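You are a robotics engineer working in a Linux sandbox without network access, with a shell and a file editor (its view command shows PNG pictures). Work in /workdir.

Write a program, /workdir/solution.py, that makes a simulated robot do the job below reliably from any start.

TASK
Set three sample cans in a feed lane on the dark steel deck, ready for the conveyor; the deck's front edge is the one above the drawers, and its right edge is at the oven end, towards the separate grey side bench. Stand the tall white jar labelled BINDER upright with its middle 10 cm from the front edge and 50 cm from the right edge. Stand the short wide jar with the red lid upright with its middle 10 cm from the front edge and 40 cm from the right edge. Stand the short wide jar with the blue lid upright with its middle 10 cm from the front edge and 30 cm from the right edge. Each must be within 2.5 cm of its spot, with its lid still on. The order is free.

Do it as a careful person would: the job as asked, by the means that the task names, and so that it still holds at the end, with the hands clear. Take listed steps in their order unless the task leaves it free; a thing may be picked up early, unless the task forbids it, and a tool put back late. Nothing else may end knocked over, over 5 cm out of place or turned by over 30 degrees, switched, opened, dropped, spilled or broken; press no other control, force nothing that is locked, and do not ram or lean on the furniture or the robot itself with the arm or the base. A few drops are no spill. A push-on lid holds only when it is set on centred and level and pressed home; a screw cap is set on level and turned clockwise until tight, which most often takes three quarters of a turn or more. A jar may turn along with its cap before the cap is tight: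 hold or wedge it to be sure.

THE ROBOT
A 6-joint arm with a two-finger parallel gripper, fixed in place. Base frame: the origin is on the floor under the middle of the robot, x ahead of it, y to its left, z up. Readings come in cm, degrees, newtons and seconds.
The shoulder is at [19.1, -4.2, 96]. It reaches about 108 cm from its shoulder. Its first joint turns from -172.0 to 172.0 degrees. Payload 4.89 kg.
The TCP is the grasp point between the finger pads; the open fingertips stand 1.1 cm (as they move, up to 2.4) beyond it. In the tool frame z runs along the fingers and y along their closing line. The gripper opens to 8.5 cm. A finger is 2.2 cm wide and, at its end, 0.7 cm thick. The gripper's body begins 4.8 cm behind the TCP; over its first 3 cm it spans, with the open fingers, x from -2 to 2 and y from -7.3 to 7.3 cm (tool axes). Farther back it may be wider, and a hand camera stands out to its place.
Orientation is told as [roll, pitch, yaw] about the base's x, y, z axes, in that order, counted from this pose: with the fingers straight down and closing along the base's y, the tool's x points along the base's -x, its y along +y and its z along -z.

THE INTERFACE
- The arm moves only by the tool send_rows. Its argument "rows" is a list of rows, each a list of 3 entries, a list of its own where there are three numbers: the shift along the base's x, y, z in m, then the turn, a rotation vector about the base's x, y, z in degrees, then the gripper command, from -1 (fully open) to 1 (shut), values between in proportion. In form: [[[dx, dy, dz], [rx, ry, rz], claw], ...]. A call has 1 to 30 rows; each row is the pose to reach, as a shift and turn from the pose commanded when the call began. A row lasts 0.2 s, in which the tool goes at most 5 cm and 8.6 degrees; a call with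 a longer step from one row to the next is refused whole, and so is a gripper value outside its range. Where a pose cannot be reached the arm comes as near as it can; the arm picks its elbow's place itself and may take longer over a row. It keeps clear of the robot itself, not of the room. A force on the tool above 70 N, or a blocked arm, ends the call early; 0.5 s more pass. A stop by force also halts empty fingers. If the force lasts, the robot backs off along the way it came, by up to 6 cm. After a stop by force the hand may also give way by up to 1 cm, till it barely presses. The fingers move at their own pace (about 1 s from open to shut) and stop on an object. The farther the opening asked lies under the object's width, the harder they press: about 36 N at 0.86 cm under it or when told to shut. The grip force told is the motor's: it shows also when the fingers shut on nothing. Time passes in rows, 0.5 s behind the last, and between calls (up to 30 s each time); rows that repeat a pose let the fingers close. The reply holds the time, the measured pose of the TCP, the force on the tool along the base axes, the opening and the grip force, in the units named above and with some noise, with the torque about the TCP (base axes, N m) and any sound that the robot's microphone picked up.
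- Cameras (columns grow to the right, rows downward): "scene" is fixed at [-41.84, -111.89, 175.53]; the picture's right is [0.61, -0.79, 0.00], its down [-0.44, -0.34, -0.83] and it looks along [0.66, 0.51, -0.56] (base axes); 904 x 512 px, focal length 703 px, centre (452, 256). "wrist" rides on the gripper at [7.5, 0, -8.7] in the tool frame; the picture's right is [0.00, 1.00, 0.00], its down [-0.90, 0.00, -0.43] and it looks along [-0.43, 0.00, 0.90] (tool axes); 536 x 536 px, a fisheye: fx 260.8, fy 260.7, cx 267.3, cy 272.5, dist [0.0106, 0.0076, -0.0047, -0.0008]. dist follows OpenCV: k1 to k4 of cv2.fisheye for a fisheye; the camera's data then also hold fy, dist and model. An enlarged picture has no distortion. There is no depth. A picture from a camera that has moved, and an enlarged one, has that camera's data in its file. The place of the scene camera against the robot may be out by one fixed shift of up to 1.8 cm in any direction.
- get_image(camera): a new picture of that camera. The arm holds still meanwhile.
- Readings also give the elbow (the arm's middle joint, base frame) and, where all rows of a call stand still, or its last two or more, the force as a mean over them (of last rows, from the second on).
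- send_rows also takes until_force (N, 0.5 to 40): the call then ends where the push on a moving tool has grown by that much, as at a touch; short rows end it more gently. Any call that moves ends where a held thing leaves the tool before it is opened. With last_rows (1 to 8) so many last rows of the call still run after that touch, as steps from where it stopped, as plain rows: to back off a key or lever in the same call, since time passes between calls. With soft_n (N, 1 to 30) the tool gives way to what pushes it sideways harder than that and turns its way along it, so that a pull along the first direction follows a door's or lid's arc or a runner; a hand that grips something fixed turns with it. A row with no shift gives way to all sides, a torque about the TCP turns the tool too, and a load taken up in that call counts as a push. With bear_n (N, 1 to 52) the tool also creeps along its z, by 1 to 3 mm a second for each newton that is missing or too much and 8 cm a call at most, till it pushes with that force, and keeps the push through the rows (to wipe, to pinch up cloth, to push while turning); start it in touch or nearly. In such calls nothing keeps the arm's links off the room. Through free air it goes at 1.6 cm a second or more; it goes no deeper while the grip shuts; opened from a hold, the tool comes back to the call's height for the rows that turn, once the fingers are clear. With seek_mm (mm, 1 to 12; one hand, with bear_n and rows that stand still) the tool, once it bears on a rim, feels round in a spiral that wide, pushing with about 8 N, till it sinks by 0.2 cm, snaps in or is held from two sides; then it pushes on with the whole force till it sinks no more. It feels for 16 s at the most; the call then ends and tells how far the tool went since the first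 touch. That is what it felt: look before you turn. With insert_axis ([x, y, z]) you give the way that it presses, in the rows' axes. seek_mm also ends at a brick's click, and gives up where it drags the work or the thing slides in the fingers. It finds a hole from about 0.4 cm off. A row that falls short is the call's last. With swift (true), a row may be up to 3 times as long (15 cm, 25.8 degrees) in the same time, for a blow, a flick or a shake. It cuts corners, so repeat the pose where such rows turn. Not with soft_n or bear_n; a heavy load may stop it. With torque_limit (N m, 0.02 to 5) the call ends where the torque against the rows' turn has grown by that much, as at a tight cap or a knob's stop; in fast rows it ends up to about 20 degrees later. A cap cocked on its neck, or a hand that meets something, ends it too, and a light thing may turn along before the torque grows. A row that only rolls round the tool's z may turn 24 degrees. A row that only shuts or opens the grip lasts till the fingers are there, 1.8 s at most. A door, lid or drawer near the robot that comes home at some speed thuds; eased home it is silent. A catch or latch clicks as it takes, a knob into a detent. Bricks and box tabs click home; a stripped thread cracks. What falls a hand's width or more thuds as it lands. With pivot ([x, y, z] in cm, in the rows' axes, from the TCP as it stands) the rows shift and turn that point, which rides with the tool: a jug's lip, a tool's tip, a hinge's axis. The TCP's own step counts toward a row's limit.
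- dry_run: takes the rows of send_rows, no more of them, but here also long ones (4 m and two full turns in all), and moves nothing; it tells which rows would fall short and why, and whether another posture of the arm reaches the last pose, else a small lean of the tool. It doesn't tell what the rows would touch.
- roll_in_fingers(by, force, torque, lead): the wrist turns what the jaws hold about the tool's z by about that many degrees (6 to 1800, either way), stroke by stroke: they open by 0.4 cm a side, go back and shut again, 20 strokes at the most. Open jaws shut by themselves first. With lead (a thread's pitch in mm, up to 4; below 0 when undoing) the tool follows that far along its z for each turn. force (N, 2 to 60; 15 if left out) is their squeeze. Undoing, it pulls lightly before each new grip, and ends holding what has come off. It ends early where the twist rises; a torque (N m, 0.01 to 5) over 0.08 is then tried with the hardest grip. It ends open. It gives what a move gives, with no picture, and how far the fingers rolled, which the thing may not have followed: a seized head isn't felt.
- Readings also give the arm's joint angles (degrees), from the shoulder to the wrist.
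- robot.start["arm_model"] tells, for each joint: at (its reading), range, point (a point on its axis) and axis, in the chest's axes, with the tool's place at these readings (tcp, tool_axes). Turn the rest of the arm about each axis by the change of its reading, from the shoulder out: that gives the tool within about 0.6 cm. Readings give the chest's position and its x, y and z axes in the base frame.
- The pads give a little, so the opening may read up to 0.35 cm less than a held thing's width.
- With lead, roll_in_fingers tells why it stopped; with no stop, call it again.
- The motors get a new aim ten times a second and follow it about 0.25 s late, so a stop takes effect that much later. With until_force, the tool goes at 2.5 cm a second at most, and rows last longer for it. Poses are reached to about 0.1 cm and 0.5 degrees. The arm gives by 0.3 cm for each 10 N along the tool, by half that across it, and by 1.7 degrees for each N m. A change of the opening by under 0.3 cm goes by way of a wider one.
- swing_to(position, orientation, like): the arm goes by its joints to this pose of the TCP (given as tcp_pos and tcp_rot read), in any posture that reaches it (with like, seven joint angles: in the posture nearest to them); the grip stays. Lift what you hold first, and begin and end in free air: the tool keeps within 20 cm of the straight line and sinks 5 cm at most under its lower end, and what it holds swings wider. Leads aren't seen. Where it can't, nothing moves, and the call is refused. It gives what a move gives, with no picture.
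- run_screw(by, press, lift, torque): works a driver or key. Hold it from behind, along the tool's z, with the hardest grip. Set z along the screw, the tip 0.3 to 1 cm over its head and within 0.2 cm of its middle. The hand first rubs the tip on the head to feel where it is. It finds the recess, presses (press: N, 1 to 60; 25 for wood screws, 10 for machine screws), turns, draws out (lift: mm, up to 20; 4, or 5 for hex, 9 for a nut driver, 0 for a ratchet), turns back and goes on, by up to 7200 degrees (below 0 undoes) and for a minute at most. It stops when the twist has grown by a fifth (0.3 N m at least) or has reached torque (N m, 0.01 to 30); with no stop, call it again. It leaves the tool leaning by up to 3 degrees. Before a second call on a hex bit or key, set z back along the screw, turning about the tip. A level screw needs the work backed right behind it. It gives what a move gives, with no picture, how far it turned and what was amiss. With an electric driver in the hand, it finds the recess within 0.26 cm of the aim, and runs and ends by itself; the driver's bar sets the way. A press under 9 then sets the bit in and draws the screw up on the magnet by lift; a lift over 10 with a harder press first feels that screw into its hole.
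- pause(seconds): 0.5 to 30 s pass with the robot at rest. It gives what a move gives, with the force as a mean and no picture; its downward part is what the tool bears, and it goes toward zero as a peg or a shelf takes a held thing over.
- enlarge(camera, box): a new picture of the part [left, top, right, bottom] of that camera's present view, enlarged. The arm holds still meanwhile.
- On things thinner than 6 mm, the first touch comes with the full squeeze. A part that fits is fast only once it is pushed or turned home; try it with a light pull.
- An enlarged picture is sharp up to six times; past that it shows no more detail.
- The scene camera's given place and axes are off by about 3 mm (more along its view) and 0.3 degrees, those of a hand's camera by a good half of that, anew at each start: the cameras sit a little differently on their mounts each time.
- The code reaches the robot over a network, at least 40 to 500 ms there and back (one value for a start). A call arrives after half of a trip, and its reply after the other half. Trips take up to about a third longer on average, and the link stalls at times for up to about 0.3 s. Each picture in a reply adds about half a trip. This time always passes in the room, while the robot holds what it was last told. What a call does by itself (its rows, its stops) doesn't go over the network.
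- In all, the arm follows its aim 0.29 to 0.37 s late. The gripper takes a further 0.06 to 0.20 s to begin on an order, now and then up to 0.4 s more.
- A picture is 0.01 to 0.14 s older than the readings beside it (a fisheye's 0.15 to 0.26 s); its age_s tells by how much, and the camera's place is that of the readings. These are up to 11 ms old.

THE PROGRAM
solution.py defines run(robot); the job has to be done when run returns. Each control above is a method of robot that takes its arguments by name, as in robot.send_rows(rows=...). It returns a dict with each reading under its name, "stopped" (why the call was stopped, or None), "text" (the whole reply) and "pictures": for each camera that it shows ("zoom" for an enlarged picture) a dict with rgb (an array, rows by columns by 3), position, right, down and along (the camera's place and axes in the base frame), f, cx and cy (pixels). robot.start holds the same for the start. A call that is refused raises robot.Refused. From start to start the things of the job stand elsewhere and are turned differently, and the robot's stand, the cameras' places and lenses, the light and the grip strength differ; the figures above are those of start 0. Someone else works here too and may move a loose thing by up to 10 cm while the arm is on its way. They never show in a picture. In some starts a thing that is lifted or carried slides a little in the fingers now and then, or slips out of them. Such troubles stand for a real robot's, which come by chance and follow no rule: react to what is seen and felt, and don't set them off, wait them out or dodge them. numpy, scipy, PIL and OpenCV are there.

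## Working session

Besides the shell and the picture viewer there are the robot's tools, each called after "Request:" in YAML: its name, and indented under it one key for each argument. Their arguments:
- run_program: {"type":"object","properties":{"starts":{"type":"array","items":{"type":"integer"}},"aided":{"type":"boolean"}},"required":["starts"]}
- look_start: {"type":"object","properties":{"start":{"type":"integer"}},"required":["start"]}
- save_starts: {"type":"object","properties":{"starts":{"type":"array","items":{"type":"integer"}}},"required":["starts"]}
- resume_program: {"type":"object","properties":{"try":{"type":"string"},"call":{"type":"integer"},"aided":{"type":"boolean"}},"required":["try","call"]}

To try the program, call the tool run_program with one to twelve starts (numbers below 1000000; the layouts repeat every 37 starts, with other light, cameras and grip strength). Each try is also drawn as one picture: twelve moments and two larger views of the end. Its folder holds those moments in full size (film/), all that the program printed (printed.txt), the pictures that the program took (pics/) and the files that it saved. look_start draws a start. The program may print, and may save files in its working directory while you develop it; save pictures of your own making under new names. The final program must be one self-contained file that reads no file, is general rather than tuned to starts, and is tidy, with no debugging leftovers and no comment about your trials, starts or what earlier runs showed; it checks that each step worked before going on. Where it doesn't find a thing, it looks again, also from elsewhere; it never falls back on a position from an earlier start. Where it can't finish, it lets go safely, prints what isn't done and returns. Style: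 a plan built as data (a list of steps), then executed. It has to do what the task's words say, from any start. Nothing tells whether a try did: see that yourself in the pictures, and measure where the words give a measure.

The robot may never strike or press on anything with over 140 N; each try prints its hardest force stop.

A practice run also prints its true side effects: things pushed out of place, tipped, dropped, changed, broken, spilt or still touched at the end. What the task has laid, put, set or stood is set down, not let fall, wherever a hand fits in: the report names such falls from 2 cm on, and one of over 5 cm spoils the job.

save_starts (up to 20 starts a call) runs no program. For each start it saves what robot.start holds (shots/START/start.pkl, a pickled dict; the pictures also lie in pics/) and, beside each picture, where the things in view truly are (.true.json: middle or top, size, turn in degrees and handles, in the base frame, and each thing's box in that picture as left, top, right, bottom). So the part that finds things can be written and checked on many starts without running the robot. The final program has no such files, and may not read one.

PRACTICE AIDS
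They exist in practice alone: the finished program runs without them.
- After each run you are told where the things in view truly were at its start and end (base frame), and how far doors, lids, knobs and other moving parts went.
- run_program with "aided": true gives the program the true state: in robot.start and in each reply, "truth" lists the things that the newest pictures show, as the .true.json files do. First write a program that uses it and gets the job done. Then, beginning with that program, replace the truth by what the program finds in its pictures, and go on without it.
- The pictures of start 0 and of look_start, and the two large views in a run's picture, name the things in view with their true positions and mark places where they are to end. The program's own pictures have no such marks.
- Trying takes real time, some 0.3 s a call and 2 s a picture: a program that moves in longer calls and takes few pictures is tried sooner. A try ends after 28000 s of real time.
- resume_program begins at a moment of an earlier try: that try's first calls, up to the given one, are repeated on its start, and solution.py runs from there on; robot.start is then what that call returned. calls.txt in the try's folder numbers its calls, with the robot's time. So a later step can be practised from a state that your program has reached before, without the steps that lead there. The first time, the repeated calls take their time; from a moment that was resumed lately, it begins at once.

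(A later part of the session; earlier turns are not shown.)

```bash
cd /workdir && cmp solution.py dev/final_v4.py && echo same && wc -l solution.py && grep -nE "open\(|pickle|truth|imwrite|\.save\(|np\.load|start ?[0-9]" solution.py; ls; ls -dt */ | head; find . -maxdepth 3 -path '*032*' | head -40
```

```text
same
931 solution.py
dev
pics
runs
shots
solution.py
start0
runs/
dev/
shots/
pics/
start0/
./runs/032_start510058
./runs/032_start510058/film
./runs/032_start510058/calls.txt
./runs/032_start510058/solution.py
./runs/032_start510058/printed.txt
./runs/032_start510058/pics
./runs/032_start510058/film.png
./runs/032_start510050
./runs/032_start510050/film
./runs/032_start510050/calls.txt
./runs/032_start510050/solution.py
./runs/032_start510050/printed.txt
./runs/032_start510050/pics
./runs/032_start510050/film.png
./runs/030_start510032
./runs/030_start510032/film
./runs/030_start510032/calls.txt
./runs/030_start510032/solution.py
./runs/030_start510032/printed.txt
./runs/030_start510032/pics
./runs/030_start510032/film.png
./runs/031_start510021/032.pkl
./runs/032_start510048
./runs/032_start510048/film
./runs/032_start510048/calls.txt
./runs/032_start510048/solution.py
./runs/032_start510048/printed.txt
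./runs/032_start510048/pics
./runs/032_start510048/film.png
./runs/032_start510061
./runs/032_start510061/film
./runs/032_start510061/calls.txt
./runs/032_start510061/solution.py
./runs/032_start510061/printed.txt
./runs/032_start510061/pics
./runs/032_start510061/film.png
./runs/032_start510057
./runs/032_start510057/film
./runs/032_start510057/calls.txt
./runs/032_start510057/solution.py
```

View /workdir/runs/032_start510058/film.png

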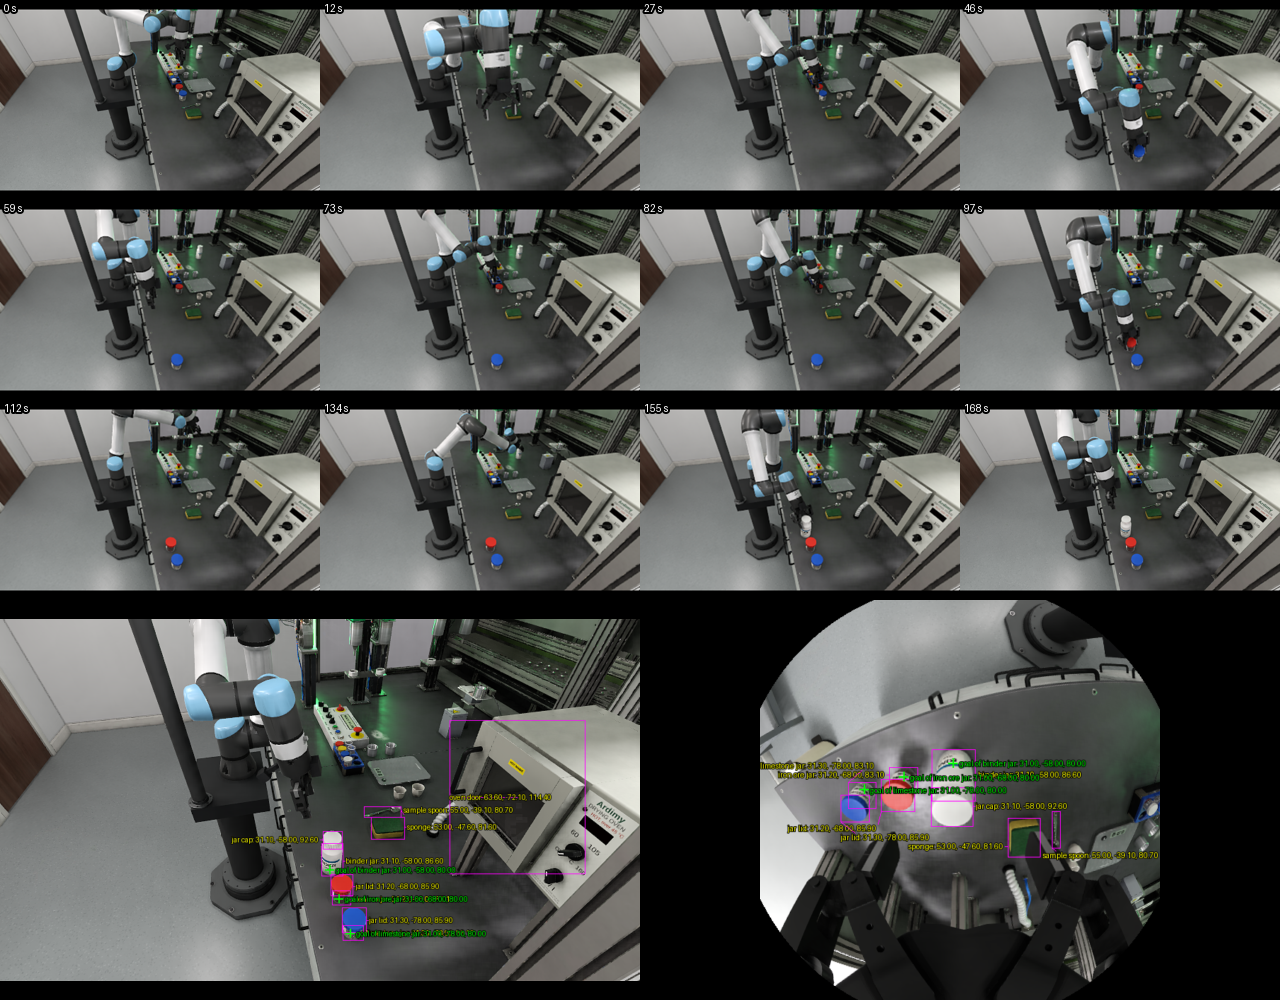

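```bash
cd /workdir && for d in runs/032_*; do cmp -s $d/solution.py solution.py && s=same || s=DIFF; echo "$d $s calls=$(wc -l < $d/calls.txt) :: $(tr '\n' '|' < $d/printed.txt | cut -c1-200)"; done
```

```text
runs/032_start510036 same calls=65 :: The jar with the blue lid stands on its spot.|The jar with the red lid stands on its spot.|The BINDER jar stands on its spot.|
runs/032_start510040 same calls=65 :: The jar with the blue lid stands on its spot.|The jar with the red lid stands on its spot.|The BINDER jar stands on its spot.|
runs/032_start510046 same calls=65 :: The jar with the blue lid stands on its spot.|The jar with the red lid stands on its spot.|The BINDER jar stands on its spot.|
runs/032_start510048 same calls=65 :: The jar with the blue lid stands on its spot.|The jar with the red lid stands on its spot.|The BINDER jar stands on its spot.|
runs/032_start510050 same calls=65 :: The jar with the blue lid stands on its spot.|The jar with the red lid stands on its spot.|The BINDER jar stands on its spot.|
runs/032_start510054 same calls=65 :: The jar with the blue lid stands on its spot.|The jar with the red lid stands on its spot.|The BINDER jar stands on its spot.|
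runs/032_start510057 same calls=65 :: The jar with the blue lid stands on its spot.|The jar with the red lid stands on its spot.|The BINDER jar stands on its spot.|
runs/032_start510058 same calls=65 :: The jar with the blue lid stands on its spot.|The jar with the red lid stands on its spot.|The BINDER jar stands on its spot.|
runs/032_start510061 same calls=65 :: The jar with the blue lid stands on its spot.|The jar with the red lid stands on its spot.|The BINDER jar stands on its spot.|
runs/032_start510063 same calls=65 :: The jar with the blue lid stands on its spot.|The jar with the red lid stands on its spot.|The BINDER jar stands on its spot.|
runs/032_start510065 same calls=65 :: The jar with the blue lid stands on its spot.|The jar with the red lid stands on its spot.|The BINDER jar stands on its spot.|
runs/032_start510072 same calls=65 :: The jar with the blue lid stands on its spot.|The jar with the red lid stands on its spot.|The BINDER jar stands on its spot.|
```

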